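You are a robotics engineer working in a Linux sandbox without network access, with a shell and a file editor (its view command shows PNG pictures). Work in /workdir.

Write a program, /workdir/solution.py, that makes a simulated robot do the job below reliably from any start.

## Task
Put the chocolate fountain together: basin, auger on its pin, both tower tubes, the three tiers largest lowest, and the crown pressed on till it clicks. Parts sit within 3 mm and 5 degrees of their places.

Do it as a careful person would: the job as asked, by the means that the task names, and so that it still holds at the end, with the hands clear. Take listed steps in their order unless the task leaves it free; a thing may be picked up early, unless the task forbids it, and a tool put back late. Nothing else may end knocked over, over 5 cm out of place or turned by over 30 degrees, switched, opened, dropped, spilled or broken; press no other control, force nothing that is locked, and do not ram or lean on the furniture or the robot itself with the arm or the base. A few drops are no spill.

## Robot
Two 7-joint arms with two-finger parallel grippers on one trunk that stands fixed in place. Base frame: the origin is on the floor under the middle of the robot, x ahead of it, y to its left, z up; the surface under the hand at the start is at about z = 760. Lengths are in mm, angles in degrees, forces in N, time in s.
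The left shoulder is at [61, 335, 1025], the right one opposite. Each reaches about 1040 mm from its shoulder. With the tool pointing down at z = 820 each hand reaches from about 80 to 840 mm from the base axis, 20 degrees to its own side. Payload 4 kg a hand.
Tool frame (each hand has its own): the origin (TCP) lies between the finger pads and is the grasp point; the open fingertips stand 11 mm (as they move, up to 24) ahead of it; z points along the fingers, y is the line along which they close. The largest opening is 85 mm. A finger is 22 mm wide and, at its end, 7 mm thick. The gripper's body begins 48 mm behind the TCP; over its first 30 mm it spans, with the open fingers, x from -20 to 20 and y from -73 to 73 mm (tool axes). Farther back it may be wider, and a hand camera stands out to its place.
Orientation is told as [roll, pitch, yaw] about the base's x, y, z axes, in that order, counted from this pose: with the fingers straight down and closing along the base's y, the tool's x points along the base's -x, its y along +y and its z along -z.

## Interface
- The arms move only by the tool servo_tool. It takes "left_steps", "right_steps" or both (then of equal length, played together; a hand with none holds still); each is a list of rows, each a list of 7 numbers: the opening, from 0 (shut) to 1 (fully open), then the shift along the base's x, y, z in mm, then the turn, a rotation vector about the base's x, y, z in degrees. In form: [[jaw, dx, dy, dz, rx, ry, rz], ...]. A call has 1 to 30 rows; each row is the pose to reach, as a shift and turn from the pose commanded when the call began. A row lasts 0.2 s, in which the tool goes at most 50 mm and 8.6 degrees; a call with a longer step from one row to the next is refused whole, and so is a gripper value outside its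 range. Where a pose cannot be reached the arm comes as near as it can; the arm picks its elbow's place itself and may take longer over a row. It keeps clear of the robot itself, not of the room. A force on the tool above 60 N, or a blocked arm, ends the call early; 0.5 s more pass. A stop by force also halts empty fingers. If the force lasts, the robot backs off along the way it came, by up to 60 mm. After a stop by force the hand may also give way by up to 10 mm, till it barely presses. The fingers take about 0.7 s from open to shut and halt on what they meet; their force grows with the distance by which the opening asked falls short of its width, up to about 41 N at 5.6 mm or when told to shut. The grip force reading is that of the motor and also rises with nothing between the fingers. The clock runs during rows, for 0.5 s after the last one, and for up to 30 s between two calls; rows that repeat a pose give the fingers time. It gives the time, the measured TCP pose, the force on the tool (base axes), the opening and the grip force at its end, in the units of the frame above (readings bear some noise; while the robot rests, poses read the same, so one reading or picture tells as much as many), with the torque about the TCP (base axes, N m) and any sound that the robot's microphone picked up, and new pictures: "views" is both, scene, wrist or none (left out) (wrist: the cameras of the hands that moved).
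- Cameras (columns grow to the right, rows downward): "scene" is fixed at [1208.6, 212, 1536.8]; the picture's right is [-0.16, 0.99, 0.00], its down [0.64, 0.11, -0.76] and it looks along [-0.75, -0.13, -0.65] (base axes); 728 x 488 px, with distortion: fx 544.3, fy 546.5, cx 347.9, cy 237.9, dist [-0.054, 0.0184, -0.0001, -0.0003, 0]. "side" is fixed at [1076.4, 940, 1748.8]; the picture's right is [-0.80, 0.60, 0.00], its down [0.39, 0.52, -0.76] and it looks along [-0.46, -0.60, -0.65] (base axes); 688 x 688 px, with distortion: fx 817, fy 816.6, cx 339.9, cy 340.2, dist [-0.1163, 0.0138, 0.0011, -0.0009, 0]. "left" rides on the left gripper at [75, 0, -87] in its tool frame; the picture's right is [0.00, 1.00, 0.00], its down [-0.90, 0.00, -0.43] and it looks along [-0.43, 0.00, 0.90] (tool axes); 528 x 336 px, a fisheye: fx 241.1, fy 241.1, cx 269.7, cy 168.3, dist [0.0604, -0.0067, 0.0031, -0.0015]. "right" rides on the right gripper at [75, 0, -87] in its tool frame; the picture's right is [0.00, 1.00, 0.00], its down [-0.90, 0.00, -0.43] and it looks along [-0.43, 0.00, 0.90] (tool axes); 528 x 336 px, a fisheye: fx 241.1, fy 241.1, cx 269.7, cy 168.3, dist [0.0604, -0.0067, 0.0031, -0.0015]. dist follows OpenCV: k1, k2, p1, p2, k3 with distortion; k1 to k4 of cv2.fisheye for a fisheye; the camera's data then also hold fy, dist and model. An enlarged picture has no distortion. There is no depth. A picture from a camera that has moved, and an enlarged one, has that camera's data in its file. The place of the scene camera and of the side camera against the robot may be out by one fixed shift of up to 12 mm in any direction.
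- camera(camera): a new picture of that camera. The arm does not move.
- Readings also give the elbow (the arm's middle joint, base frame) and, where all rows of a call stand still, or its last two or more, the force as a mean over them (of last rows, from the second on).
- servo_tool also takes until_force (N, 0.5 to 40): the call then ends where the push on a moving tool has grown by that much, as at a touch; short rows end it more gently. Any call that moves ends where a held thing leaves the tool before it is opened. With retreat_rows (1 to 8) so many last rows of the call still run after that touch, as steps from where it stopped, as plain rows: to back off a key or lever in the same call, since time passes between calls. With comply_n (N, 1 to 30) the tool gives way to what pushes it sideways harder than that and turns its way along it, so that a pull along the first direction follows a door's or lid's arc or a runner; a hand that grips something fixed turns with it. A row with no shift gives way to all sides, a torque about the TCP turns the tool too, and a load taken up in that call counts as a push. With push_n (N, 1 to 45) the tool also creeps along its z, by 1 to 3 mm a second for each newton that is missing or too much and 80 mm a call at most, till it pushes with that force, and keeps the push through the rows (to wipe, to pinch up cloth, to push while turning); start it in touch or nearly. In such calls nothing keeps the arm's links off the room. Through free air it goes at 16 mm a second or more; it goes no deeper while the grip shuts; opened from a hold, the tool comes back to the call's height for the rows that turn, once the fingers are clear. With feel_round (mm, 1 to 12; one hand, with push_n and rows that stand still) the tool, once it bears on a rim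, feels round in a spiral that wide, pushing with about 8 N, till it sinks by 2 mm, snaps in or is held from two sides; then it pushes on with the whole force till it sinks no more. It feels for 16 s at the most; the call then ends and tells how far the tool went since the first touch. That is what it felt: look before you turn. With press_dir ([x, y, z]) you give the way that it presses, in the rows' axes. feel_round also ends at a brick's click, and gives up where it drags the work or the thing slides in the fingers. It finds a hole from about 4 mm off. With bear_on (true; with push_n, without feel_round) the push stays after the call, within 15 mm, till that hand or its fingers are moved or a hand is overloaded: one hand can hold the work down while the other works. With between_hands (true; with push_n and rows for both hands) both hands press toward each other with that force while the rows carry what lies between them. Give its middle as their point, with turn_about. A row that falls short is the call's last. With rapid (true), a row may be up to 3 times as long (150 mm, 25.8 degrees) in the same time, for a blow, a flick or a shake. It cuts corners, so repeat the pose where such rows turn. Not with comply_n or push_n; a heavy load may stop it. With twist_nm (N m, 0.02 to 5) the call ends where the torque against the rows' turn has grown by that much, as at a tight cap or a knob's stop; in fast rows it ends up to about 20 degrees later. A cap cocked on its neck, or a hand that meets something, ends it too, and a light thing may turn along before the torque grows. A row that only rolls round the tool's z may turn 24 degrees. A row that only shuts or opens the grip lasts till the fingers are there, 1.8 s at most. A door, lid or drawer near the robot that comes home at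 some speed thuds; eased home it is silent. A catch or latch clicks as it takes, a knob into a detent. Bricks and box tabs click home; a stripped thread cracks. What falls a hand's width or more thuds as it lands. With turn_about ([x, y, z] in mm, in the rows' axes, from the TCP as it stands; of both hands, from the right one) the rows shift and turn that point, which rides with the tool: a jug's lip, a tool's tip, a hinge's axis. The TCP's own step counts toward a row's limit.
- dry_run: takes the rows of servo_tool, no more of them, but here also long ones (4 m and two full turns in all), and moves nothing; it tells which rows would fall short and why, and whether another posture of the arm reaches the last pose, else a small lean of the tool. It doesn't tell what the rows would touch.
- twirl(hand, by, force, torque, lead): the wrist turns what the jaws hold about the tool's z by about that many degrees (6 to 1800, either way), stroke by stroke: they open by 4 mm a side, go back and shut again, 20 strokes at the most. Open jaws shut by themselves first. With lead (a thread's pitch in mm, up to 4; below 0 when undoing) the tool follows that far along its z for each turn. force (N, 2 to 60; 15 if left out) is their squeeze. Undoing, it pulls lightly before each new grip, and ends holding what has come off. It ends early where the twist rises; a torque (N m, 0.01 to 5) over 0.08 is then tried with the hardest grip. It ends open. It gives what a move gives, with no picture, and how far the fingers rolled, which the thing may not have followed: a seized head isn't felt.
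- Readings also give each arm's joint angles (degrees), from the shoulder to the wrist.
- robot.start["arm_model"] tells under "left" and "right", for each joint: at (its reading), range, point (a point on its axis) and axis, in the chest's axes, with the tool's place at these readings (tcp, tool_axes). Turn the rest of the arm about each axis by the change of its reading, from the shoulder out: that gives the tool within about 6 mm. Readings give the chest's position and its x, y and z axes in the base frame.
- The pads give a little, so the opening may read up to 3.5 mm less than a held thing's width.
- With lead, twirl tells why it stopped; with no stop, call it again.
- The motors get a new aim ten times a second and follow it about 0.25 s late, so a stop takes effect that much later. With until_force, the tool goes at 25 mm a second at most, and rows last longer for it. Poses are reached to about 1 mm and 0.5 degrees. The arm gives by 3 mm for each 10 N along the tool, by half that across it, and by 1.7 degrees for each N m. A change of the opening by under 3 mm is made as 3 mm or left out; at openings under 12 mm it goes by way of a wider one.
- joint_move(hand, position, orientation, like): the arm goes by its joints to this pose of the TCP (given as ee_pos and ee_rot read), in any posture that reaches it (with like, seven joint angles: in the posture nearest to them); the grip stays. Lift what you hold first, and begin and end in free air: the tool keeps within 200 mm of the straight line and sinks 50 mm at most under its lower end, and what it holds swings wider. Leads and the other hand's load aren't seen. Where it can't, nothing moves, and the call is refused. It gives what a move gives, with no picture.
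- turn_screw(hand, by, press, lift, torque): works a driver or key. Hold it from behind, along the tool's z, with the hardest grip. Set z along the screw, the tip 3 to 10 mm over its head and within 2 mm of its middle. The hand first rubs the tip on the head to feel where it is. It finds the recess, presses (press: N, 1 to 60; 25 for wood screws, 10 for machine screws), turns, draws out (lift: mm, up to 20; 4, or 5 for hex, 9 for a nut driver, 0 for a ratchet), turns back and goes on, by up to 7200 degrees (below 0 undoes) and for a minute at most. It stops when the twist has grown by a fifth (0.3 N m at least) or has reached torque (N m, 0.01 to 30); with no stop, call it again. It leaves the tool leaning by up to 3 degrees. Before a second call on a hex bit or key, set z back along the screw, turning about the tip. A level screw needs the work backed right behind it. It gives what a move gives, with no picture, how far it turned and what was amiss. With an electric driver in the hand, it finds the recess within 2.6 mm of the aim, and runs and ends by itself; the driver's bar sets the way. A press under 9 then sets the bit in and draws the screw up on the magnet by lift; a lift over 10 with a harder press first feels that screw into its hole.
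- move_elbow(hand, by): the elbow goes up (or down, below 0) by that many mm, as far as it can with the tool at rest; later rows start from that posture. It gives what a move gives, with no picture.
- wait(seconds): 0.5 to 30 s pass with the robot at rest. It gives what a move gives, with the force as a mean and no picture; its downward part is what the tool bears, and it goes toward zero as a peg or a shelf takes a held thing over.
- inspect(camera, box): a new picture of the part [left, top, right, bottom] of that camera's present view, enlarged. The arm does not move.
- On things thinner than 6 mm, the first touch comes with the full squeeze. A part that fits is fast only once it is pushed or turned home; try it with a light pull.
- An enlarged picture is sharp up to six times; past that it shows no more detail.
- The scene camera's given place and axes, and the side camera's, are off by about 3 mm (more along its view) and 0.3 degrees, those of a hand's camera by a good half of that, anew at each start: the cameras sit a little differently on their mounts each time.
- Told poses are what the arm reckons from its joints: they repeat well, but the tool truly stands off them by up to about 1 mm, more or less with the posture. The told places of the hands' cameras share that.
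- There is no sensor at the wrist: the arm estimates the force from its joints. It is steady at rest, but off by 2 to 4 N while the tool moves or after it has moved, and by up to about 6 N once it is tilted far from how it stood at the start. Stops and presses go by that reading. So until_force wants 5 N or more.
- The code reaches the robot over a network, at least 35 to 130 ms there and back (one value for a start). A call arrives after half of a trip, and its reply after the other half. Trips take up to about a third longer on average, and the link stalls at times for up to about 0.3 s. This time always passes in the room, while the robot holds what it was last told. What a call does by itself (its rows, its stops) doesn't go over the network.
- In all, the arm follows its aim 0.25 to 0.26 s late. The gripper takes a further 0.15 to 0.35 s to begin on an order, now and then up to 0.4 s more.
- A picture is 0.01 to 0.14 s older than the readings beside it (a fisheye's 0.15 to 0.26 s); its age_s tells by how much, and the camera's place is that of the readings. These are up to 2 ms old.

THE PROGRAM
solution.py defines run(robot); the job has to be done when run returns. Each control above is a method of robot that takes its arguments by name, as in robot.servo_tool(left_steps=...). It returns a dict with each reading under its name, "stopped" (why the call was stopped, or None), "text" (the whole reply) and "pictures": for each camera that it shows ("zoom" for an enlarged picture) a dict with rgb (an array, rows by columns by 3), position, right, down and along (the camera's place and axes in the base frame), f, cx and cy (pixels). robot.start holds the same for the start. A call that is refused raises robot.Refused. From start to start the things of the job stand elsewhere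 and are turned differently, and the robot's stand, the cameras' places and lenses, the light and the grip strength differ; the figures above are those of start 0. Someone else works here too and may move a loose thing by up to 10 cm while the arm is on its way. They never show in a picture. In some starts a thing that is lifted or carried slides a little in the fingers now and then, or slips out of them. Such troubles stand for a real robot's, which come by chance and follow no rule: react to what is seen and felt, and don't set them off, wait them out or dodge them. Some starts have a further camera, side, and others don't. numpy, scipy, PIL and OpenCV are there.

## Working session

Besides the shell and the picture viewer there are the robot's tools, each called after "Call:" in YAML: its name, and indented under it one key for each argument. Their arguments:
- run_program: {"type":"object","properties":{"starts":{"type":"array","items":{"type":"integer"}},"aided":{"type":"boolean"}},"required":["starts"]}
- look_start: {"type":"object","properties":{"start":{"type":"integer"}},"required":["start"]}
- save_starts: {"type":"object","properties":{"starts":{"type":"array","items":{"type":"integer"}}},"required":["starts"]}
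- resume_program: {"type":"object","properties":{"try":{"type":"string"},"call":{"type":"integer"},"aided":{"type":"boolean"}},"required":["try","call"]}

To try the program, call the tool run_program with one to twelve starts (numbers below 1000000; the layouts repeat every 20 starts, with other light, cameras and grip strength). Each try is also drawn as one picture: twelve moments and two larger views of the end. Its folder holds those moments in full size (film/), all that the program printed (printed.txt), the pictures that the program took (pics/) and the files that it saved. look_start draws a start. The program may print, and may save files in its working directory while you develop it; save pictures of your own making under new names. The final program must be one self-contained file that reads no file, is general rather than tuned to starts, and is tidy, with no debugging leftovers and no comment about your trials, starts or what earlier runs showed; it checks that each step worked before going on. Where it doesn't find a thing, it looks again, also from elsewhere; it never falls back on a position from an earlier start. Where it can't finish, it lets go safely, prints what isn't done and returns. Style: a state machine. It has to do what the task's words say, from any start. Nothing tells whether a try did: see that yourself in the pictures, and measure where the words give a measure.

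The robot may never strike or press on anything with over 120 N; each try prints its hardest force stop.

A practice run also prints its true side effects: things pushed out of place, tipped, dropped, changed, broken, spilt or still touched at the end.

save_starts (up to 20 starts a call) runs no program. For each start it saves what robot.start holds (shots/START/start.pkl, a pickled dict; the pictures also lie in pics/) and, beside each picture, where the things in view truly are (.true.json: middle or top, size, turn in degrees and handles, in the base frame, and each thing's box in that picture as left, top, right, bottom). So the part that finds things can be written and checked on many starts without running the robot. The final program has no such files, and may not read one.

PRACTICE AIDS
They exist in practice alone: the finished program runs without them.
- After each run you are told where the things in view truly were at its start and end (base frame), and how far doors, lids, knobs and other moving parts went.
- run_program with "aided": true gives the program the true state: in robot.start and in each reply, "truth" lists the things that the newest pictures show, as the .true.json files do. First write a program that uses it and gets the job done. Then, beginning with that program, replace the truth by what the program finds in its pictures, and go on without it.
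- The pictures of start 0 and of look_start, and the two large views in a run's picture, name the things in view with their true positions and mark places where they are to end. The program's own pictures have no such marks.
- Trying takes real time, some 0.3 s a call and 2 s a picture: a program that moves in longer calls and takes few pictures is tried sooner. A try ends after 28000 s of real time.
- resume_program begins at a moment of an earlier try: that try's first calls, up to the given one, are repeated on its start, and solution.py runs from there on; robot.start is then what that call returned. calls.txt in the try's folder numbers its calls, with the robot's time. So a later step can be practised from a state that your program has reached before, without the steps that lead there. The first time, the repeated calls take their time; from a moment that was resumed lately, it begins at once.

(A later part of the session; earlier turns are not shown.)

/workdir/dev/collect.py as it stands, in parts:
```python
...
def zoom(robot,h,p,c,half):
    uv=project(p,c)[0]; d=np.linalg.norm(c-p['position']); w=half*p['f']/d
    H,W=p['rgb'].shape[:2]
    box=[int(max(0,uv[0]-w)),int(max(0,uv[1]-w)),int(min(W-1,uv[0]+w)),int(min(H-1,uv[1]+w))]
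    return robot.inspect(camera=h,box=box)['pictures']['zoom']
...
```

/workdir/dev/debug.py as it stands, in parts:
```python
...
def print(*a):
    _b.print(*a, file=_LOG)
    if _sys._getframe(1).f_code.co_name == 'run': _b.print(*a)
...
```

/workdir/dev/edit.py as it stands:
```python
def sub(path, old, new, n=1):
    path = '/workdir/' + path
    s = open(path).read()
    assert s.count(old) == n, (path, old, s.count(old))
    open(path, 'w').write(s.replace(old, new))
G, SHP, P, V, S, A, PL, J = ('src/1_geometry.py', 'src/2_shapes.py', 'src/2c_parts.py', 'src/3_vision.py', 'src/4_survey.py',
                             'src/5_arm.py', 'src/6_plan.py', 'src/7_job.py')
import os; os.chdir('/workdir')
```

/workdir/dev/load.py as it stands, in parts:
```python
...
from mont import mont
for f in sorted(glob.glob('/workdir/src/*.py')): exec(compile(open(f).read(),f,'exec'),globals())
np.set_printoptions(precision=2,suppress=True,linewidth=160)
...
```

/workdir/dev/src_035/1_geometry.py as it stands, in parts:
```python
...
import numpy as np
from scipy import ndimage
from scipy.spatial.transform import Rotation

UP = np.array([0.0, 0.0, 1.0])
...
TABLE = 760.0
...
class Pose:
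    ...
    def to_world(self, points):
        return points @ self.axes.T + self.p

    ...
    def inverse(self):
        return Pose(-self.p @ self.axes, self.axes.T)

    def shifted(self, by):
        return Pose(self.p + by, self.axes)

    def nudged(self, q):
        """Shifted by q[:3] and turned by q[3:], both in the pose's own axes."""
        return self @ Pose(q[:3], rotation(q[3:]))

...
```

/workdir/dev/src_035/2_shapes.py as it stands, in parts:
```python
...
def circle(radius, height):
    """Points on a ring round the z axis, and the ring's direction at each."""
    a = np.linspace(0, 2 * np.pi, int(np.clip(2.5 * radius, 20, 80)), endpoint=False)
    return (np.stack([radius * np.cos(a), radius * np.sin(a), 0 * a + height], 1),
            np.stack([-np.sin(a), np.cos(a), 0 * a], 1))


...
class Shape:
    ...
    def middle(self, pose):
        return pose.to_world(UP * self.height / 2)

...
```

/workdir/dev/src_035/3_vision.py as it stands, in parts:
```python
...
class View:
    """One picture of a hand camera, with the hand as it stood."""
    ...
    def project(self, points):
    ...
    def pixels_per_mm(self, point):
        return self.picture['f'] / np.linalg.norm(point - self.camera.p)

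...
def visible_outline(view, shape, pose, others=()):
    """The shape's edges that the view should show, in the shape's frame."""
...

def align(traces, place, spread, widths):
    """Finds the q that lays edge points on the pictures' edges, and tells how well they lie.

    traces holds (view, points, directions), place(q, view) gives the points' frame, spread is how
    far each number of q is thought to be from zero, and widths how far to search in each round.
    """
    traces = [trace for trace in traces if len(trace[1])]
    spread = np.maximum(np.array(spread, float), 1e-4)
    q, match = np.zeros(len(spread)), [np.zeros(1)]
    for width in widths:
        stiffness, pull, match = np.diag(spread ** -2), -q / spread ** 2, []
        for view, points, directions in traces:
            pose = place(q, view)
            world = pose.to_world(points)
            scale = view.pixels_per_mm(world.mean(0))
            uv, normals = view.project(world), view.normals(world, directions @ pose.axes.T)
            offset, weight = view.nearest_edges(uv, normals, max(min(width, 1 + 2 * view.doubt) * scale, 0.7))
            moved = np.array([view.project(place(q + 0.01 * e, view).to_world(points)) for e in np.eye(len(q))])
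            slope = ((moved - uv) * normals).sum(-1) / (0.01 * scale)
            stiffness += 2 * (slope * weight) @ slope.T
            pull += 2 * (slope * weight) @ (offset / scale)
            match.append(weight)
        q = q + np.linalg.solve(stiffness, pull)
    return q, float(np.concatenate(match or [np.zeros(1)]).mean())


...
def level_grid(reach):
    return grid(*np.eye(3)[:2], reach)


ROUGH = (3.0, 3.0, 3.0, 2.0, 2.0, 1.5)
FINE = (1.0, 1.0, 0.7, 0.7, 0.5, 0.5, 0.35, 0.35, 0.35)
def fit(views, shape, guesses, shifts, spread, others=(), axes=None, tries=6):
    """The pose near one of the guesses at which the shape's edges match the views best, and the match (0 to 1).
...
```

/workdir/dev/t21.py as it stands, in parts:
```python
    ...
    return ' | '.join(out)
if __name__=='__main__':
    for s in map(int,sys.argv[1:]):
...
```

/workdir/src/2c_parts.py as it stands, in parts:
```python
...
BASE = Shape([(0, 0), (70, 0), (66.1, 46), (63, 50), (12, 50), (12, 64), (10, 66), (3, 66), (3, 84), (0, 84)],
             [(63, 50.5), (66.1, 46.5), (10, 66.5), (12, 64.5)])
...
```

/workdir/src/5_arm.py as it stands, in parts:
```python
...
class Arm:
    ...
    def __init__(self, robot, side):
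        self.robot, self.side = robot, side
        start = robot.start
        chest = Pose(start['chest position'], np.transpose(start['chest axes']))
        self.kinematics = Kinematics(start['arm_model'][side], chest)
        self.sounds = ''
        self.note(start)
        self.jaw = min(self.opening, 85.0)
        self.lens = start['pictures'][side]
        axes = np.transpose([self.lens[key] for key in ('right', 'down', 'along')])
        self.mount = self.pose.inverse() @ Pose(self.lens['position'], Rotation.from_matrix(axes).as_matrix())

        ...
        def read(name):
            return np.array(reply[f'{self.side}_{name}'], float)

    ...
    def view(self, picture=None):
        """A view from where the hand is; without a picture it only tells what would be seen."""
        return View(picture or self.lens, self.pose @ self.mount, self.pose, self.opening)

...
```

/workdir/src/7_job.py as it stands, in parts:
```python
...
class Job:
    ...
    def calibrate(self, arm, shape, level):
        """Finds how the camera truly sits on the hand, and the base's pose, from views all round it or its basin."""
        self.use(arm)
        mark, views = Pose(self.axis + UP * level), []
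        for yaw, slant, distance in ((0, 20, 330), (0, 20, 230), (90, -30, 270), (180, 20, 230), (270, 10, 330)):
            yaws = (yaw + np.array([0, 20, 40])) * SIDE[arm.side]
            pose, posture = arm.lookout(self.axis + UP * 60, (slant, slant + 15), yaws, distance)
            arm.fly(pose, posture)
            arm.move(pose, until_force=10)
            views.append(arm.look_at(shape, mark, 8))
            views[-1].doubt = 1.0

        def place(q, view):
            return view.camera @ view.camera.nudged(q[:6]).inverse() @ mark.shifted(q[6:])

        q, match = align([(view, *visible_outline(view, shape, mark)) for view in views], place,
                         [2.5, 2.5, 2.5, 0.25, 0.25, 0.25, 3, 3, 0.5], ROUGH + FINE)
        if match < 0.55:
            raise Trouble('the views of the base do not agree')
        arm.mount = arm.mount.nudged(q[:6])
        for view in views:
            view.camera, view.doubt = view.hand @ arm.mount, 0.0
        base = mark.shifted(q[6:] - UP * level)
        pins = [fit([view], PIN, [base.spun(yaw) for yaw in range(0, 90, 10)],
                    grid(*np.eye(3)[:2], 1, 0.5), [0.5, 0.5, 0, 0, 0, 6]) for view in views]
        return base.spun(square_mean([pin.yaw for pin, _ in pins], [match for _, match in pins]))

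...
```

Call:
run_program:
  starts: [120,121,122,123,124,125,126,127,128,129]

```text
start 120: the program ran to its end; ended at 1213 s after 531 calls; force stops 0; side effects: none; picture: runs/036_start120/film.png
truly, at the start (base frame, mm): fountain basin middle [534.0, 308.0, 778.0], turned -83.0 degrees; auger middle [568.0, -77.0, 842.0], turned -85.0 degrees; wide tower tube middle [520.0, -178.0, 798.0], turned -122.0 degrees; large fountain tier middle [565.0, 526.0, 779.0], turned -62.0 degrees; narrow tower tube middle [503.0, -376.0, 804.0], turned 84.0 degrees; medium fountain tier middle [463.0, -74.0, 780.0], turned -86.0 degrees; small fountain tier middle [572.0, -293.0, 777.0], turned -89.0 degrees; fountain crown middle [425.0, -242.0, 771.0], turned -155.0 degrees; chocolate fountain base middle [505.0, 70.0, 802.0], turned -90.0 degrees; spray bottle trigger middle [728.0, -358.0, 985.0], turned to -0.0 degrees (shut 0.0, open 20.0); spray bottle middle [710.0, -390.0, 895.0], turned -120.0 degrees; drying stand middle [573.0, -136.0, 773.0], turned -85.0 degrees; brown tape roll middle [695.0, -20.0, 772.0], turned 110.0 degrees; turntable plate middle [762.0, 220.0, 871.0], turned to -0.0 degrees (shut 0.0, open 360.0); cake turntable middle [762.0, 220.0, 807.0], turned 90.0 degrees; clear tape roll middle [710.0, -150.0, 772.0], turned 110.0 degrees
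truly, at the end (base frame, mm): fountain basin middle [534.0, 308.0, 778.0], turned -83.0 degrees; auger middle [568.0, -77.0, 842.0], turned -85.0 degrees; wide tower tube middle [520.0, -178.0, 798.0], turned -122.0 degrees; large fountain tier middle [565.0, 526.0, 779.0], turned -62.0 degrees; narrow tower tube middle [503.0, -376.0, 804.0], turned 84.0 degrees; medium fountain tier middle [463.0, -74.0, 780.0], turned -86.0 degrees; small fountain tier middle [572.0, -293.0, 777.0], turned -89.0 degrees; fountain crown middle [425.0, -242.0, 771.0], turned -155.0 degrees
truly, parts that move: spray bottle trigger turns from 0 (shut) to 20 (open) degrees: -0 at the start, -0 to -0 on the way, -0 at the end; turntable plate turns from 0 (shut) to 360 (open) degrees: -0 at the start, -0 to -0 on the way, -0 at the end
basin: the views of the base do not agree
basin: the views of the base do not agree
basin: the views of the base do not agree
basin: the views of the base do not agree
basin: the views of the base do not agree
basin: the views of the base do not agree
basin: the views of the base do not agree
Not done: basin, auger, wide tube, narrow tube, large tier, medium tier, small tier, crown
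calls 531 time 1213.0 cpu 47 MB 209

start 121: the program ran to its end; ended at 815 s after 463 calls; force stops 0; side effects: none; picture: runs/036_start121/film.png
truly, at the start (base frame, mm): fountain basin middle [505.0, 246.0, 778.0], turned 161.0 degrees; auger middle [558.0, -128.0, 842.0], turned -86.0 degrees; wide tower tube middle [540.0, -230.0, 810.0], turned 61.0 degrees; large fountain tier middle [476.0, 472.0, 779.0], turned -66.0 degrees; narrow tower tube middle [595.0, -323.0, 804.0], turned -159.0 degrees; medium fountain tier middle [454.0, -127.0, 780.0], turned -89.0 degrees; small fountain tier middle [437.0, -251.0, 777.0], turned 144.0 degrees; fountain crown middle [463.0, -429.0, 771.0], turned 31.0 degrees; spray bottle trigger middle [728.0, -408.0, 985.0], turned to -0.0 degrees (shut 0.0, open 20.0); chocolate fountain base middle [505.0, 20.0, 802.0], turned -90.0 degrees; spray bottle middle [710.0, -440.0, 895.0], turned -120.0 degrees; turntable plate middle [762.0, 170.0, 871.0], turned to -0.0 degrees (shut 0.0, open 360.0); drying stand middle [562.0, -188.0, 773.0], turned -86.0 degrees; brown tape roll middle [695.0, -70.0, 772.0], turned 110.0 degrees; cake turntable middle [762.0, 170.0, 807.0], turned 90.0 degrees; clear tape roll middle [710.0, -200.0, 772.0], turned 110.0 degrees
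truly, at the end (base frame, mm): fountain basin middle [505.0, 20.0, 828.0], turned 131.0 degrees; auger middle [505.0, 21.0, 896.0], turned -91.0 degrees; wide tower tube middle [505.0, 21.0, 851.0], turned 77.0 degrees; large fountain tier middle [506.0, 20.0, 866.0], turned -71.0 degrees; narrow tower tube middle [505.0, 20.0, 919.0], turned -101.0 degrees; medium fountain tier middle [506.0, 20.0, 906.0], turned -88.0 degrees; small fountain tier middle [506.0, 20.0, 933.0], turned -180.0 degrees; fountain crown middle [505.0, 20.0, 963.0], turned 120.0 degrees
truly, parts that move: spray bottle trigger turns from 0 (shut) to 20 (open) degrees: -0 at the start, -0 to -0 on the way, -0 at the end; turntable plate turns from 0 (shut) to 360 (open) degrees: -0 at the start, -0 to -0 on the way, -0 at the end
The fountain is together.
calls 463 time 814.5 cpu 74 MB 314

start 122: the program ran to its end; ended at 1426 s after 728 calls; force stops 0; side effects: none; picture: runs/036_start122/film.png
truly, at the start (base frame, mm): fountain basin middle [419.0, 262.0, 778.0], turned 159.0 degrees; auger middle [474.0, -67.0, 842.0], turned -91.0 degrees; wide tower tube middle [500.0, -261.0, 798.0], turned -2.0 degrees; large fountain tier middle [397.0, 539.0, 779.0], turned -17.0 degrees; narrow tower tube middle [338.0, -282.0, 804.0], turned -12.0 degrees; medium fountain tier middle [345.0, -90.0, 780.0], turned -90.0 degrees; small fountain tier middle [342.0, -201.0, 777.0], turned -83.0 degrees; fountain crown middle [440.0, -381.0, 771.0], turned 169.0 degrees; spray bottle trigger middle [628.0, -358.0, 985.0], turned to -0.0 degrees (shut 0.0, open 20.0); spray bottle middle [610.0, -390.0, 895.0], turned -120.0 degrees; chocolate fountain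 base middle [405.0, 70.0, 802.0], turned -90.0 degrees; drying stand middle [473.0, -127.0, 773.0], turned -91.0 degrees; turntable plate middle [662.0, 220.0, 871.0], turned to -0.0 degrees (shut 0.0, open 360.0); clear tape roll middle [610.0, -150.0, 772.0], turned 110.0 degrees; brown tape roll middle [595.0, -20.0, 772.0], turned 110.0 degrees; cake turntable middle [662.0, 220.0, 807.0], turned 90.0 degrees
truly, at the end (base frame, mm): fountain basin middle [405.0, 71.0, 828.0], turned 123.0 degrees; auger middle [405.0, 70.0, 896.0], turned -88.0 degrees; wide tower tube middle [406.0, 71.0, 851.0], turned 62.0 degrees; large fountain tier middle [406.0, 70.0, 866.0], turned -37.0 degrees; narrow tower tube middle [405.0, 72.0, 919.0], turned -30.0 degrees; medium fountain tier middle [406.0, 72.0, 906.0], turned -104.0 degrees; small fountain tier middle [405.0, 71.0, 933.0], turned -136.0 degrees; fountain crown middle [405.0, 72.0, 963.0], turned -95.0 degrees; spray bottle trigger middle [628.0, -358.0, 985.0], turned to -0.0 degrees (shut 0.0, open 20.0); spray bottle middle [610.0, -390.0, 895.0], turned -120.0 degrees
truly, parts that move: spray bottle trigger turns from 0 (shut) to 20 (open) degrees: -0 at the start, -0 to -0 on the way, -0 at the end; turntable plate turns from 0 (shut) to 360 (open) degrees: -0 at the start, -0 to -0 on the way, -0 at the end
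basin: stopped in row 3 (left hand): the held thing left the tool; the commanded pose is now the measured one
large tier: stopped in row 3 (left hand): the held thing left the tool; the commanded pose is now the measured one
large tier: stopped in row 3 (left hand): the held thing left the tool; the commanded pose is now the measured one
The fountain is together.
calls 728 time 1425.8 cpu 142 MB 338

start 123: the program ran to its end; ended at 821 s after 457 calls; force stops 0; side effects: none; picture: runs/036_start123/film.png
truly, at the start (base frame, mm): fountain basin middle [478.0, 244.0, 778.0], turned -107.0 degrees; auger middle [505.0, -121.0, 842.0], turned -80.0 degrees; wide tower tube middle [516.0, -294.0, 798.0], turned -87.0 degrees; large fountain tier middle [428.0, 538.0, 779.0], turned -147.0 degrees; narrow tower tube middle [457.0, -409.0, 804.0], turned 149.0 degrees; medium fountain tier middle [390.0, -131.0, 780.0], turned 81.0 degrees; small fountain tier middle [411.0, -257.0, 777.0], turned -93.0 degrees; fountain crown middle [374.0, -391.0, 771.0], turned 14.0 degrees; chocolate fountain base middle [455.0, 20.0, 802.0], turned -90.0 degrees; spray bottle trigger middle [678.0, -408.0, 985.0], turned to -0.0 degrees (shut 0.0, open 20.0); turntable plate middle [712.0, 170.0, 871.0], turned to -0.0 degrees (shut 0.0, open 360.0); spray bottle middle [660.0, -440.0, 895.0], turned -120.0 degrees; brown tape roll middle [645.0, -70.0, 772.0], turned 110.0 degrees; cake turntable middle [712.0, 170.0, 807.0], turned 90.0 degrees; drying stand middle [515.0, -180.0, 773.0], turned -80.0 degrees; clear tape roll middle [660.0, -200.0, 772.0], turned 110.0 degrees
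truly, at the end (base frame, mm): fountain basin middle [455.0, 20.0, 828.0], turned -152.0 degrees; auger middle [455.0, 20.0, 896.0], turned -91.0 degrees; wide tower tube middle [455.0, 20.0, 851.0], turned -13.0 degrees; large fountain tier middle [455.0, 20.0, 866.0], turned -163.0 degrees; narrow tower tube middle [455.0, 20.0, 919.0], turned -121.0 degrees; medium fountain tier middle [455.0, 20.0, 906.0], turned 65.0 degrees; small fountain tier middle [456.0, 20.0, 933.0], turned -123.0 degrees; fountain crown middle [455.0, 20.0, 963.0], turned 74.0 degrees; spray bottle trigger middle [678.0, -408.0, 985.0], turned to -0.0 degrees (shut 0.0, open 20.0)
truly, parts that move: spray bottle trigger turns from 0 (shut) to 20 (open) degrees: -0 at the start, -0 to -0 on the way, -0 at the end; turntable plate turns from 0 (shut) to 360 (open) degrees: -0 at the start, -0 to -0 on the way, -0 at the end
The fountain is together.
calls 457 time 820.4 cpu 74 MB 311

start 124: the program ran to its end; ended at 822 s after 462 calls; force stops 0; side effects: none; picture: runs/036_start124/film.png
truly, at the start (base frame, mm): fountain basin middle [463.0, 289.0, 778.0], turned -77.0 degrees; auger middle [514.0, -131.0, 842.0], turned -90.0 degrees; wide tower tube middle [514.0, -191.0, 810.0], turned -90.0 degrees; large fountain tier middle [446.0, 514.0, 779.0], turned 20.0 degrees; narrow tower tube middle [514.0, -353.0, 777.0], turned 178.0 degrees; medium fountain tier middle [406.0, -141.0, 780.0], turned -85.0 degrees; small fountain tier middle [409.0, -261.0, 777.0], turned 25.0 degrees; fountain crown middle [463.0, -376.0, 771.0], turned -67.0 degrees; spray bottle trigger middle [678.0, -408.0, 985.0], turned to -0.0 degrees (shut 0.0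, open 20.0); chocolate fountain base middle [455.0, 20.0, 802.0], turned -90.0 degrees; turntable plate middle [712.0, 170.0, 871.0], turned to -0.0 degrees (shut 0.0, open 360.0); spray bottle middle [660.0, -440.0, 895.0], turned -120.0 degrees; drying stand middle [514.0, -191.0, 773.0], turned -90.0 degrees; brown tape roll middle [645.0, -70.0, 772.0], turned 110.0 degrees; cake turntable middle [712.0, 170.0, 807.0], turned 90.0 degrees; clear tape roll middle [660.0, -200.0, 772.0], turned 110.0 degrees
truly, at the end (base frame, mm): fountain basin middle [454.0, 20.0, 828.0], turned -122.0 degrees; auger middle [455.0, 20.0, 896.0], turned -90.0 degrees; wide tower tube middle [455.0, 20.0, 851.0], turned -45.0 degrees; large fountain tier middle [456.0, 20.0, 866.0], turned 5.0 degrees; narrow tower tube middle [455.0, 20.0, 919.0], turned -105.0 degrees; medium fountain tier middle [455.0, 19.0, 906.0], turned -100.0 degrees; small fountain tier middle [455.0, 19.0, 933.0], turned -10.0 degrees; fountain crown middle [455.0, 20.0, 963.0], turned -6.0 degrees; spray bottle trigger middle [678.0, -408.0, 985.0], turned to -0.0 degrees (shut 0.0, open 20.0)
truly, parts that move: spray bottle trigger turns from 0 (shut) to 20 (open) degrees: -0 at the start, -0 to -0 on the way, -0 at the end; turntable plate turns from 0 (shut) to 360 (open) degrees: -0 at the start, -0 to -0 on the way, -0 at the end
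The fountain is together.
calls 462 time 822.2 cpu 88 MB 307

start 125: the program ran to its end; ended at 982 s after 539 calls; force stops 0; side effects: none; picture: runs/036_start125/film.png
truly, at the start (base frame, mm): fountain basin middle [368.0, 248.0, 778.0], turned -65.0 degrees; auger middle [474.0, -147.0, 842.0], turned -89.0 degrees; wide tower tube middle [506.0, -348.0, 798.0], turned -61.0 degrees; large fountain tier middle [434.0, 459.0, 779.0], turned 169.0 degrees; narrow tower tube middle [381.0, -257.0, 804.0], turned -52.0 degrees; medium fountain tier middle [310.0, -158.0, 780.0], turned -163.0 degrees; small fountain tier middle [383.0, -439.0, 777.0], turned 88.0 degrees; fountain crown middle [358.0, -342.0, 771.0], turned -91.0 degrees; spray bottle trigger middle [628.0, -408.0, 985.0], turned to -0.0 degrees (shut 0.0, open 20.0); chocolate fountain base middle [405.0, 20.0, 802.0], turned -90.0 degrees; spray bottle middle [610.0, -440.0, 895.0], turned -120.0 degrees; brown tape roll middle [595.0, -70.0, 772.0], turned 110.0 degrees; turntable plate middle [662.0, 170.0, 871.0], turned to -0.0 degrees (shut 0.0, open 360.0); drying stand middle [475.0, -207.0, 773.0], turned -89.0 degrees; cake turntable middle [662.0, 170.0, 807.0], turned 90.0 degrees; clear tape roll middle [610.0, -200.0, 772.0], turned 110.0 degrees
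truly, at the end (base frame, mm): fountain basin middle [405.0, 20.0, 828.0], turned -49.0 degrees; auger middle [405.0, 20.0, 896.0], turned -90.0 degrees; wide tower tube middle [405.0, 20.0, 851.0], turned 15.0 degrees; large fountain tier middle [405.0, 19.0, 866.0], turned 153.0 degrees; narrow tower tube middle [405.0, 20.0, 919.0], turned -52.0 degrees; medium fountain tier middle [405.0, 20.0, 906.0], turned -178.0 degrees; small fountain tier middle [404.0, 21.0, 933.0], turned 148.0 degrees; fountain crown middle [405.0, 20.0, 963.0], turned -120.0 degrees; spray bottle trigger middle [628.0, -408.0, 985.0], turned to -0.0 degrees (shut 0.0, open 20.0); spray bottle middle [610.0, -440.0, 895.0], turned -120.0 degrees
truly, parts that move: spray bottle trigger turns from 0 (shut) to 20 (open) degrees: -0 at the start, -0 to -0 on the way, -0 at the end; turntable plate turns from 0 (shut) to 360 (open) degrees: -0 at the start, -0 to -0 on the way, -0 at the end
wide tube: it is no longer where it was
The fountain is together.
calls 539 time 981.9 cpu 94 MB 326

start 126: the program ran to its end; ended at 805 s after 458 calls; force stops 0; side effects: none; picture: runs/036_start126/film.png
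truly, at the start (base frame, mm): fountain basin middle [468.0, 211.0, 778.0], turned -179.0 degrees; auger middle [476.0, -155.0, 842.0], turned -94.0 degrees; wide tower tube middle [471.0, -214.0, 810.0], turned -94.0 degrees; large fountain tier middle [428.0, 404.0, 779.0], turned -102.0 degrees; narrow tower tube middle [481.0, -297.0, 816.0], turned -58.0 degrees; medium fountain tier middle [360.0, -130.0, 780.0], turned -90.0 degrees; small fountain tier middle [349.0, -244.0, 777.0], turned -121.0 degrees; fountain crown middle [423.0, -382.0, 771.0], turned 91.0 degrees; spray bottle trigger middle [628.0, -408.0, 985.0], turned to -0.0 degrees (shut 0.0, open 20.0); turntable plate middle [662.0, 170.0, 871.0], turned to -0.0 degrees (shut 0.0, open 360.0); chocolate fountain base middle [405.0, 20.0, 802.0], turned -90.0 degrees; drying stand middle [471.0, -214.0, 773.0], turned -94.0 degrees; spray bottle middle [610.0, -440.0, 895.0], turned -120.0 degrees; cake turntable middle [662.0, 170.0, 807.0], turned 90.0 degrees; brown tape roll middle [595.0, -70.0, 772.0], turned 110.0 degrees; clear tape roll middle [610.0, -200.0, 772.0], turned 110.0 degrees
truly, at the end (base frame, mm): fountain basin middle [405.0, 20.0, 828.0], turned 136.0 degrees; auger middle [405.0, 20.0, 896.0], turned -90.0 degrees; wide tower tube middle [405.0, 20.0, 851.0], turned -45.0 degrees; large fountain tier middle [405.0, 20.0, 866.0], turned -102.0 degrees; narrow tower tube middle [405.0, 20.0, 919.0], turned 15.0 degrees; medium fountain tier middle [405.0, 19.0, 906.0], turned -105.0 degrees; small fountain tier middle [405.0, 20.0, 933.0], turned -80.0 degrees; fountain crown middle [405.0, 20.0, 963.0], turned -179.0 degrees; spray bottle trigger middle [628.0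, -408.0, 985.0], turned to -0.0 degrees (shut 0.0, open 20.0); spray bottle middle [610.0, -440.0, 895.0], turned -120.0 degrees; bucket lid middle [456.0, 953.0, 1038.0], turned 90.0 degrees
truly, parts that move: spray bottle trigger turns from 0 (shut) to 20 (open) degrees: -0 at the start, -0 to -0 on the way, -0 at the end; turntable plate turns from 0 (shut) to 360 (open) degrees: -0 at the start, -0 to 1.7 on the way, 1.7 at the end
The fountain is together.
calls 458 time 804.8 cpu 80 MB 306

start 127: the program ran to its end; ended at 1008 s after 534 calls; force stops 0; side effects: none; picture: runs/036_start127/film.png
truly, at the start (base frame, mm): fountain basin middle [487.0, 268.0, 778.0], turned -74.0 degrees; auger middle [520.0, -80.0, 842.0], turned -90.0 degrees; wide tower tube middle [481.0, -334.0, 798.0], turned 103.0 degrees; large fountain tier middle [462.0, 544.0, 779.0], turned 86.0 degrees; narrow tower tube middle [544.0, -268.0, 804.0], turned 105.0 degrees; medium fountain tier middle [419.0, -82.0, 780.0], turned -88.0 degrees; small fountain tier middle [434.0, -187.0, 777.0], turned -91.0 degrees; fountain crown middle [400.0, -298.0, 771.0], turned 16.0 degrees; spray bottle trigger middle [678.0, -358.0, 985.0], turned to -0.0 degrees (shut 0.0, open 20.0); chocolate fountain base middle [455.0, 70.0, 802.0], turned -90.0 degrees; spray bottle middle [660.0, -390.0, 895.0], turned -120.0 degrees; turntable plate middle [712.0, 220.0, 871.0], turned to -0.0 degrees (shut 0.0, open 360.0); drying stand middle [520.0, -140.0, 773.0], turned -90.0 degrees; clear tape roll middle [660.0, -150.0, 772.0], turned 110.0 degrees; brown tape roll middle [645.0, -20.0, 772.0], turned 110.0 degrees; cake turntable middle [712.0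, 220.0, 807.0], turned 90.0 degrees
truly, at the end (base frame, mm): fountain basin middle [456.0, 70.0, 828.0], turned -105.0 degrees; auger middle [455.0, 71.0, 896.0], turned -92.0 degrees; wide tower tube middle [455.0, 70.0, 851.0], turned 102.0 degrees; large fountain tier middle [456.0, 70.0, 866.0], turned 71.0 degrees; narrow tower tube middle [455.0, 70.0, 919.0], turned 164.0 degrees; medium fountain tier middle [455.0, 70.0, 906.0], turned -89.0 degrees; small fountain tier middle [454.0, 70.0, 933.0], turned -107.0 degrees; fountain crown middle [455.0, 70.0, 963.0], turned -15.0 degrees
truly, parts that move: spray bottle trigger turns from 0 (shut) to 20 (open) degrees: -0 at the start, -0 to -0 on the way, -0 at the end; turntable plate turns from 0 (shut) to 360 (open) degrees: -0 at the start, -0 to -0 on the way, -0 at the end
large tier: it is no longer where it was
The fountain is together.
calls 534 time 1007.9 cpu 92 MB 336

start 128: the program ran to its end; ended at 815 s after 458 calls; force stops 0; side effects: none; picture: runs/036_start128/film.png
truly, at the start (base frame, mm): fountain basin middle [361.0, 305.0, 778.0], turned -12.0 degrees; auger middle [416.0, -72.0, 842.0], turned -95.0 degrees; wide tower tube middle [411.0, -132.0, 810.0], turned -95.0 degrees; large fountain tier middle [320.0, 512.0, 779.0], turned 64.0 degrees; narrow tower tube middle [268.0, -380.0, 804.0], turned 70.0 degrees; medium fountain tier middle [299.0, -95.0, 780.0], turned -93.0 degrees; small fountain tier middle [305.0, -195.0, 777.0], turned -90.0 degrees; fountain crown middle [381.0, -331.0, 771.0], turned 91.0 degrees; spray bottle trigger middle [578.0, -358.0, 985.0], turned to -0.0 degrees (shut 0.0, open 20.0); turntable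 plate middle [612.0, 220.0, 871.0], turned to -0.0 degrees (shut 0.0, open 360.0); spray bottle middle [560.0, -390.0, 895.0], turned -120.0 degrees; brown tape roll middle [545.0, -20.0, 772.0], turned 110.0 degrees; cake turntable middle [612.0, 220.0, 807.0], turned 90.0 degrees; chocolate fountain base middle [355.0, 70.0, 802.0], turned -90.0 degrees; large purple rag middle [715.0, -40.0, 773.0], its own corners [[750.0, 126.0, 778.0], [617.0, -54.0, 760.0], [702.0, -191.0, 766.0], [786.0, -36.0, 766.0]], 32% lying open; clear tape roll middle [560.0, -150.0, 772.0], turned 110.0 degrees
truly, at the end (base frame, mm): fountain basin middle [355.0, 70.0, 828.0], turned -57.0 degrees; auger middle [355.0, 71.0, 896.0], turned -91.0 degrees; wide tower tube middle [355.0, 70.0, 851.0], turned -99.0 degrees; large fountain tier middle [354.0, 70.0, 866.0], turned 48.0 degrees; narrow tower tube middle [355.0, 71.0, 919.0], turned 59.0 degrees; medium fountain tier middle [355.0, 72.0, 906.0], turned -30.0 degrees; small fountain tier middle [354.0, 71.0, 933.0], turned -60.0 degrees; fountain crown middle [355.0, 71.0, 963.0], turned 171.0 degrees; spray bottle trigger middle [578.0, -358.0, 985.0], turned to -0.0 degrees (shut 0.0, open 20.0); spray bottle middle [560.0, -390.0, 895.0], turned -120.0 degrees; tape hub middle [565.0, 485.0, 781.0], turned 120.0 degrees; sprinkles pouch middle [623.0, 587.0, 835.0], turned 128.0 degrees
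truly, parts that move: spray bottle trigger turns from 0 (shut) to 20 (open) degrees: -0 at the start, -0 to -0 on the way, -0 at the end; turntable plate turns from 0 (shut) to 360 (open) degrees: -0 at the start, -0 to -0 on the way, -0 at the end
The fountain is together.
calls 458 time 814.5 cpu 75 MB 310

start 129: the program ran to its end; ended at 2003 s after 926 calls; force stops 0; side effects: none; picture: runs/036_start129/film.png
truly, at the start (base frame, mm): fountain basin middle [481.0, 186.0, 778.0], turned -157.0 degrees; auger middle [520.0, -180.0, 842.0], turned -90.0 degrees; wide tower tube middle [520.0, -240.0, 810.0], turned -90.0 degrees; large fountain tier middle [434.0, 479.0, 779.0], turned 13.0 degrees; narrow tower tube middle [580.0, -361.0, 804.0], turned -33.0 degrees; medium fountain tier middle [411.0, -183.0, 780.0], turned 86.0 degrees; small fountain tier middle [393.0, -328.0, 777.0], turned -104.0 degrees; fountain crown middle [424.0, -485.0, 771.0], turned 107.0 degrees; spray bottle trigger middle [679.0, -458.0, 985.0], turned to -0.0 degrees (shut 0.0, open 20.0); spray bottle middle [660.0, -490.0, 895.0], turned -120.0 degrees; chocolate fountain base middle [455.0, -30.0, 802.0], turned -90.0 degrees; turntable plate middle [712.0, 120.0, 871.0], turned to -0.0 degrees (shut 0.0, open 360.0); drying stand middle [520.0, -240.0, 773.0], turned -90.0 degrees; cake turntable middle [712.0, 120.0, 807.0], turned 90.0 degrees; clear tape roll middle [660.0, -250.0, 772.0], turned 110.0 degrees; brown tape roll middle [645.0, -120.0, 772.0], turned 110.0 degrees
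truly, at the end (base frame, mm): fountain basin middle [459.0, -27.0, 828.0], turned 174.0 degrees; auger middle [458.0, -28.0, 896.0], turned -89.0 degrees; wide tower tube middle [459.0, -27.0, 851.0], turned -144.0 degrees; large fountain tier middle [459.0, -27.0, 866.0], turned 14.0 degrees; narrow tower tube middle [459.0, -27.0, 919.0], turned 34.0 degrees; medium fountain tier middle [459.0, -28.0, 906.0], turned 84.0 degrees; small fountain tier middle [458.0, -27.0, 933.0], turned -136.0 degrees; fountain crown middle [459.0, -27.0, 963.0], turned -148.0 degrees; bucket lid middle [506.0, 903.0, 1038.0], turned 90.0 degrees; spray bottle trigger middle [679.0, -458.0, 985.0], turned to -0.0 degrees (shut 0.0, open 20.0)
truly, parts that move: spray bottle trigger turns from 0 (shut) to 20 (open) degrees: -0 at the start, -0 to -0 on the way, -0 at the end; turntable plate turns from 0 (shut) to 360 (open) degrees: -0 at the start, -0 to -0 on the way, -0 at the end
wide tube: stopped in row 6 (right hand): the held thing left the tool; the commanded pose is now the measured one
wide tube: the fingers met something on their way down to it
wide tube: the fingers met something on their way down to it
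wide tube: the fingers met something on their way down to it
small tier: stopped in row 3 (right hand): the held thing left the tool; the commanded pose is now the measured one
The fountain is together.
calls 926 time 2002.8 cpu 500 MB 375
```

```bash
cd /workdir; cut -c1-200 runs/036_start120/log.txt | head -20; ls runs/036_start120/pics | sed -n 1,60p | tr '\n' ' '
```

```text
survey basin t=0.0 #0
   find_base chocolate f m=0.78 mid=[504.65  69.25 802.3 ] tilt=0.0 moved=[0.65 1.25 0.3 ]
basin: the views of the base do not agree
recover basin t=188.7 #77
survey basin t=189.8 #78
   find_base chocolate f m=0.78 mid=[504.46  69.15 802.84] tilt=0.0 moved=[-1.54  1.15  0.84]
basin: the views of the base do not agree
recover basin t=362.1 #152
survey basin t=363.1 #153
   find_base chocolate f m=0.79 mid=[504.63  69.16 802.35] tilt=0.0 moved=[0.63 1.16 0.35]
basin: the views of the base do not agree
recover basin t=528.4 #227
survey basin t=529.6 #228
   find_base chocolate f m=0.78 mid=[504.53  69.21 802.63] tilt=0.0 moved=[0.53 1.21 0.63]
basin: the views of the base do not agree
recover basin t=696.6 #302
survey basin t=697.8 #303
   find_base chocolate f m=0.78 mid=[504.34  69.22 802.44] tilt=0.0 moved=[-1.66  1.22  0.44]
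basin: the views of the base do not agree
recover basin t=869.0 #377
000_left.json 000_left.png 000_right.json 000_right.png 000_scene.json 000_scene.png 000_side.json 000_side.png 009_left.json 009_left.png 013_left.json 013_left.png 016_left.json 016_left.png 020_left.json 020_left.png 023_left.json 023_left.png 027_left.json 027_left.png 030_left.json 030_left.png 037_right.json 037_right.png 041_right.json 041_right.png 044_right.json 044_right.png 048_right.json 048_right.png 051_right.json 051_right.png 055_right.json 055_right.png 058_right.json 058_right.png 063_zoom.json 063_zoom.png 070_zoom.json 070_zoom.png 076_zoom.json 076_zoom.png 082_zoom.json 082_zoom.png 088_zoom.json 088_zoom.png 094_zoom.json 094_zoom.png 101_left.json 101_left.png 105_left.json 105_left.png 108_left.json 108_left.png 111_left.json 111_left.png 115_left.json 115_left.png 118_left.json 118_left.png 
```

```bash
cd /workdir && cat runs/036_start120/pics/070_zoom.json; echo; cat > dev/t40.py <<'EOF'
import sys, json, glob, numpy as np, cv2
sys.path.insert(0, '/workdir')
exec(''.join(open(f).read() for f in sorted(glob.glob('/workdir/src/*.py'), key=lambda f: f.replace('2_', '2a'))))
def load(f):
    d = json.load(open(f)); d['rgb'] = cv2.imread(f.replace('.json', '.png'))[:, :, ::-1].copy()
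    cam = Pose(d['position'], Rotation.from_matrix(np.transpose([d[k] for k in ('right', 'down', 'along')])).as_matrix())
    mount = Pose([75, 0, -87], Rotation.from_matrix(np.transpose([[0, 1, 0], [-.9, 0, -.43], [-.43, 0, .9]])).as_matrix())
    return View(d, cam, cam @ mount.inverse(), 85)
def calib(files, mark, spread=(2.5, 2.5, 2.5, 0.25, 0.25, 0.25, 3, 3, 0.5), widths=ROUGH + FINE, draw=None):
    views = [load(f) for f in files]
    for v in views: v.doubt = 1.0
    def place(q, view): return view.camera @ view.camera.nudged(q[:6]).inverse() @ mark.shifted(q[6:])
    traces = [(view, *visible_outline(view, BASE, mark)) for view in views]
    q, match = align(traces, place, spread, widths)
    each = [align([t], lambda p, v: place(q, v), [0], (0.35,))[1] for t in traces]
    if draw:
        ims = []
        for v, pts, _ in traces:
            im = v.picture['rgb'][:, :, ::-1].copy()
            for u in v.project(place(q, v).to_world(pts)): cv2.circle(im, tuple(np.int32(u * 8)), 8, (0, 255, 0), -1, cv2.LINE_AA, 3)
            ims.append(cv2.resize(im, (420, 420)))
        cv2.imwrite(draw, np.vstack([np.hstack(ims[:3]), np.hstack(ims[3:] + [0 * ims[0]])]))
    return q, match, each
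if __name__ == '__main__':
    np.set_printoptions(precision=2, suppress=True)
    fs = sorted(glob.glob('/workdir/runs/036_start120/pics/*zoom.json'))
    print(calib(fs[1:6], Pose([504.65, 69.25, TABLE]), draw='/workdir/dev/cal.png'))
    print([ (load(f).picture['rgb'].shape, round(load(f).pixels_per_mm(np.array([505,70,810])),1)) for f in fs[:6]])
    print([ round(fit([load(f)], BASE, [Pose([505, 70, TABLE])], level_grid(8), [2, 2, 3, 0, 0, 0])[1], 2) for f in fs[:6]])
EOF
python dev/t40.py
```

```text
{"position": [417.1, -3.0, 1130.1], "right": [-0.6419, 0.7667, -0.0017], "down": [0.6918, 0.5802, 0.43], "along": [0.3307, 0.2749, -0.9028], "f": 1155.4, "cx": 264.7, "cy": 432.8, "age_s": 0.241}
(array([ 0.5 , -3.07,  1.32, -0.48, -0.24,  1.13, -0.79, -0.37, -1.24]), 0.472867058110126, [0.7397737386274845, 0.40461232673950154, 0.30297034254105953, 0.6787531658375899, 0.2913978264032784])
[((528, 528, 3), np.float64(2.9)), ((528, 528, 3), np.float64(3.4)), ((528, 528, 3), np.float64(3.4)), ((528, 528, 3), np.float64(3.2)), ((528, 528, 3), np.float64(3.5)), ((528, 528, 3), np.float64(3.2))]
[0.78, 0.79, 0.75, 0.69, 0.75, 0.86]
```

View /workdir/dev/cal.png

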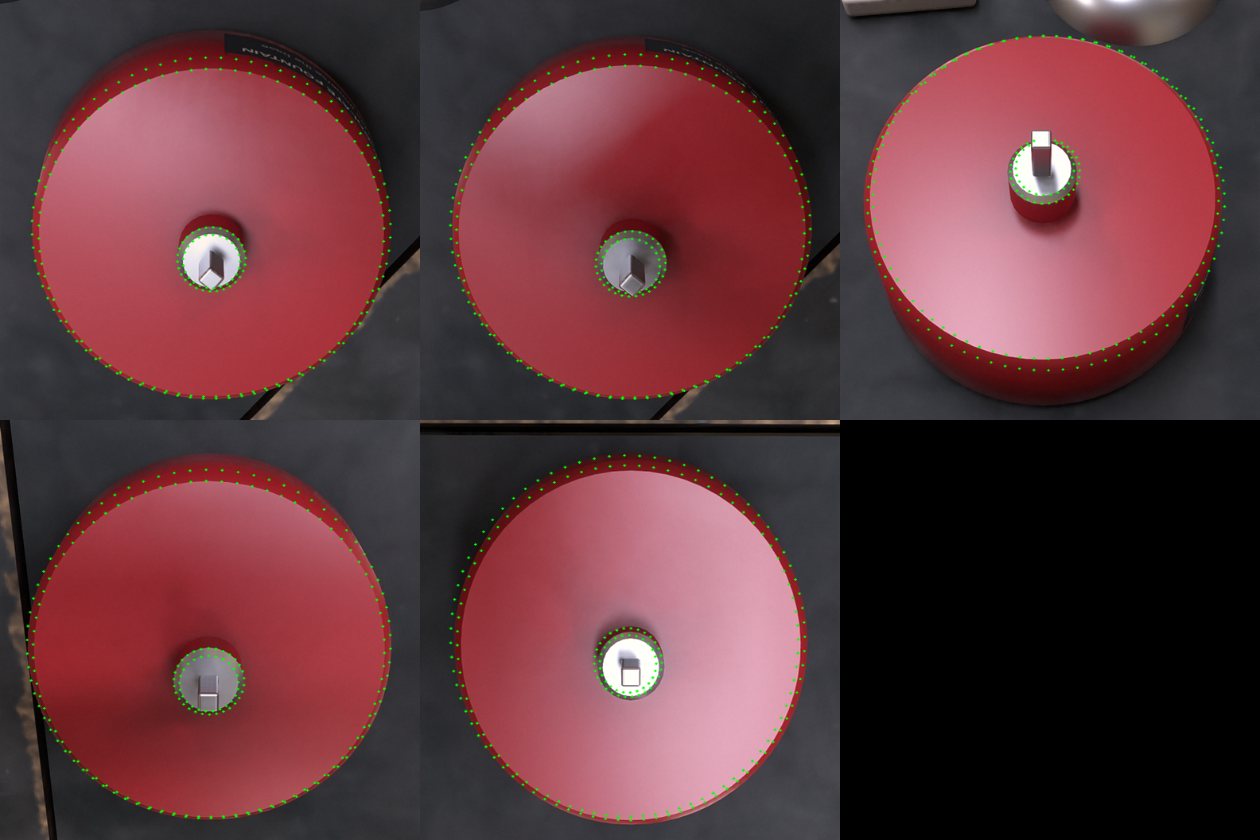

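```bash
cd /workdir && cat > dev/e66.py <<'EOF'
from edit import *
sub(G, "from scipy import ndimage\n", "from scipy import ndimage\nfrom scipy.optimize import least_squares\n")
sub(V, "def align(traces, place, spread, widths):", "def align(traces, place, spread, widths, start=0.0):")
sub(V, "q, match = np.zeros(len(spread)), [np.zeros(1)]", "q, match = start + np.zeros(len(spread)), [np.zeros(1)]")
s = open('/workdir/' + V).read()
open('/workdir/' + V, 'w').write(s.rstrip('\n') + '''


def mount_error(views, shape, mark):
    """From views of a shape that stands near the mark: how the camera sits amiss, the shape's pose, and the match."""
    spread = np.array([2.5, 2.5, 2.5, 0.25, 0.25, 0.25, 3, 3, 0.5])
    seen = [shape.middle(fit([view], shape, [mark], level_grid(9), [2, 2, 3, 0, 0, 0])[0]) for view in views]

    def place(q, view):
        return view.camera @ view.camera.nudged(q[:6]).inverse() @ mark.shifted(q[6:])

    def misfit(q):
        return np.hstack([q / spread, *(2 * (shape.middle(place(q, view)) - at) for view, at in zip(views, seen))])

    rough = least_squares(misfit, np.zeros(len(spread)), loss='soft_l1').x
    q, match = align([(view, *visible_outline(view, shape, mark)) for view in views], place, spread, FINE, rough)
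    return q[:6], mark.shifted(q[6:]), match


''')
s = open('/workdir/' + J).read()
a = s.index("            views[-1].doubt = 1.0\n"); b = s.index("        if match < 0.55:")
sub(J, s[a:b], "        error, mark, match = mount_error(views, shape, mark)\n")
sub(J, '''        arm.mount = arm.mount.nudged(q[:6])
        for view in views:
            view.camera, view.doubt = view.hand @ arm.mount, 0.0
        base = mark.shifted(q[6:] - UP * level)
''', '''        arm.mount = arm.mount.nudged(error)
        for view in views:
            view.camera = view.hand @ arm.mount
        base = mark.shifted(-UP * level)
''')
EOF
python dev/e66.py; cat > dev/t41.py <<'EOF'
from t40 import *
import re
np.set_printoptions(precision=1, suppress=True, linewidth=200)
rows = []
for r in sorted(glob.glob('/workdir/runs/03[56]_*') + glob.glob('/workdir/runs/021_*')):
    m = re.search(r'find_base chocolate f m=\S+ mid=\[\s*(\S+)\s+(\S+)', open(r + '/log.txt').read())
    mark = Pose([float(m[1]), float(m[2]), TABLE]); true = np.array([round((mark.p[0] - 5) / 50) * 50 + 5, round((mark.p[1] - 20) / 50) * 50 + 20])
    fs = sorted(glob.glob(r + '/pics/*zoom.json'))
    for k in (1, 6)[:1 + ('120' not in r)]:
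        q0, m0, _ = calib(fs[k:k + 5], mark)
        e, p, m1 = mount_error([load(f) for f in fs[k:k + 5]], BASE, mark)
        rows.append((m0, m1, *(mark.p[:2] + q0[6:8] - true), *(p.p[:2] - true)))
        if abs(m0 - m1) > 0.01 or np.abs(e[:3] - q0[:3]).max() > 0.3: print(r[-8:], k, round(m0, 2), round(m1, 2), q0[:6], e, p.p[:2] - true)
rows = np.array(rows); np.set_printoptions(precision=2)
print(len(rows), 'min match', rows[:, :2].min(0), 'rms', np.sqrt((rows[:, 2:] ** 2).mean(0)), 'max', abs(rows[:, 2:]).max(0)); print(np.sort(rows[:, 1])[:8])
EOF
cd dev && python t41.py
```

```text
start120 1 0.47 0.54 [ 0.5 -3.1  1.3 -0.5 -0.2  1.1] [-0.1  0.7 -0.4  0.2 -0.  -0. ] [-1.4 -1.2]
59 min match [0.47 0.54] rms [0.71 0.8  0.72 0.8 ] max [1.82 1.74 1.82 1.74]
[0.54 0.71 0.71 0.71 0.71 0.71 0.72 0.72]
```

```bash
cd /workdir/dev && cat > t42.py <<'EOF'
from t40 import *
np.set_printoptions(precision=1, suppress=True, linewidth=200)
for r, ks in (('036_start120', (1, 7, 13)), ('021_start100', (1,))):
  fs = sorted(glob.glob(f'/workdir/runs/{r}/pics/*zoom.json'))
  for k in ks:
    print(r, k)
    for f in fs[k:k + 5]:
        v = load(f); p, m = fit([v], BASE, [Pose([505, 70, TABLE])], level_grid(9), [2, 2, 3, 0, 0, 0]); d = p.p - [505, 70, 760]
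        print('  ', f[-14:-10], v.camera.p, 'err', d, 'in cam', d @ v.camera.axes, round(m, 2), v.picture['age_s'])
EOF
python t42.py; sed -n 56,78p ../runs/036_start120/calls.txt | tr '\n' ';'
```

```text
036_start120 1
   /070 [ 417.1   -3.  1130.1] err [-1.7 -1.3 -0.1] in cam [ 0.1 -2.  -0.8] 0.79 0.241
   /076 [ 443.9   19.1 1036.7] err [-1.3 -0.6  0.3] in cam [ 0.4 -1.1 -0.9] 0.75 0.257
   /082 [ 502.3  202.6 1053.9] err [1.1 0.6 1.4] in cam [-1.1  0.4 -1.5] 0.69 0.239
   /088 [ 580.8   68.7 1036.4] err [-1.5 -1.2  0.5] in cam [1.2 1.6 0.2] 0.75 0.245
   /094 [ 504.2  125.9 1145.1] err [-1.1 -2.   0.4] in cam [-1.1  2.   0.5] 0.86 0.251
036_start120 7
   /157 [ 417.9   -3.3 1131.3] err [-1.7 -1.4 -0.4] in cam [ 0.  -2.1 -0.5] 0.8 0.249
   /162 [ 443.2   18.8 1036.4] err [-1.1 -0.7  0.3] in cam [ 0.2 -1.1 -0.9] 0.77 0.232
   /168 [ 502.9  203.  1054.3] err [1.5 0.7 1.3] in cam [-1.5  0.5 -1.4] 0.69 0.252
   /173 [ 582.    68.2 1036. ] err [-1.6 -1.2  0.1] in cam [1.2 1.5 0.5] 0.73 0.245
   /179 [ 504.   125.3 1145.2] err [-1.  -2.   0.2] in cam [-1.   1.8  0.7] 0.87 0.238
036_start120 13
   /239 [ 417.7   -3.3 1129.8] err [-1.7 -1.2  0. ] in cam [ 0.1 -1.9 -0.9] 0.8 0.239
   /244 [ 443.8   19.2 1036.5] err [-1.2 -0.7  0.2] in cam [ 0.2 -1.1 -0.8] 0.76 0.246
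   /249 [ 502.5  203.  1054.2] err [1.2 0.8 1.3] in cam [-1.2  0.6 -1.4] 0.69 0.261
   /255 [ 581.6   68.5 1036.3] err [-1.  -1.3  0.7] in cam [ 1.3  1.2 -0.2] 0.75 0.234
   /260 [ 504.8  126.  1144.6] err [-1.  -1.9  0.1] in cam [-1.   1.7  0.7] 0.86 0.246
021_start100 1
   /068 [ 416.9    0.6 1130. ] err [-1.5 -1.8  1.6] in cam [-0.4 -1.4 -2.4] 0.81 0.217
   /074 [ 441.9   21.9 1035.1] err [-1.7 -1.7  2.2] in cam [-0.2 -1.2 -3. ] 0.75 0.219
   /080 [ 501.4  206.9 1053.2] err [-0.1 -0.   3.2] in cam [ 0.1 -0.6 -3.2] 0.71 0.208
   /086 [ 581.    71.7 1035.5] err [0.  0.5 2. ] in cam [-0.5  0.8 -1.8] 0.78 0.197
   /092 [ 502.8  128.2 1144.8] err [-2.1  0.7  1.8] in cam [-2.1  0.1 -1.9] 0.88 0.226
56 142.9 s wait;57 143.0 s inspect;58 143.8 s servo_tool;59 144.7 s joint_move;60 150.2 s servo_tool;61 151.2 s wait;62 151.3 s inspect;63 153.4 s servo_tool;64 156.9 s joint_move;65 163.0 s servo_tool;66 164.0 s wait;67 164.1 s inspect;68 165.4 s servo_tool;69 173.1 s joint_move;70 178.6 s servo_tool;71 179.7 s wait;72 179.7 s inspect;73 181.1 s servo_tool;74 186.4 s joint_move;75 187.6 s servo_tool;76 188.7 s wait;77 188.8 s inspect;78 189.8 s servo_tool;
```

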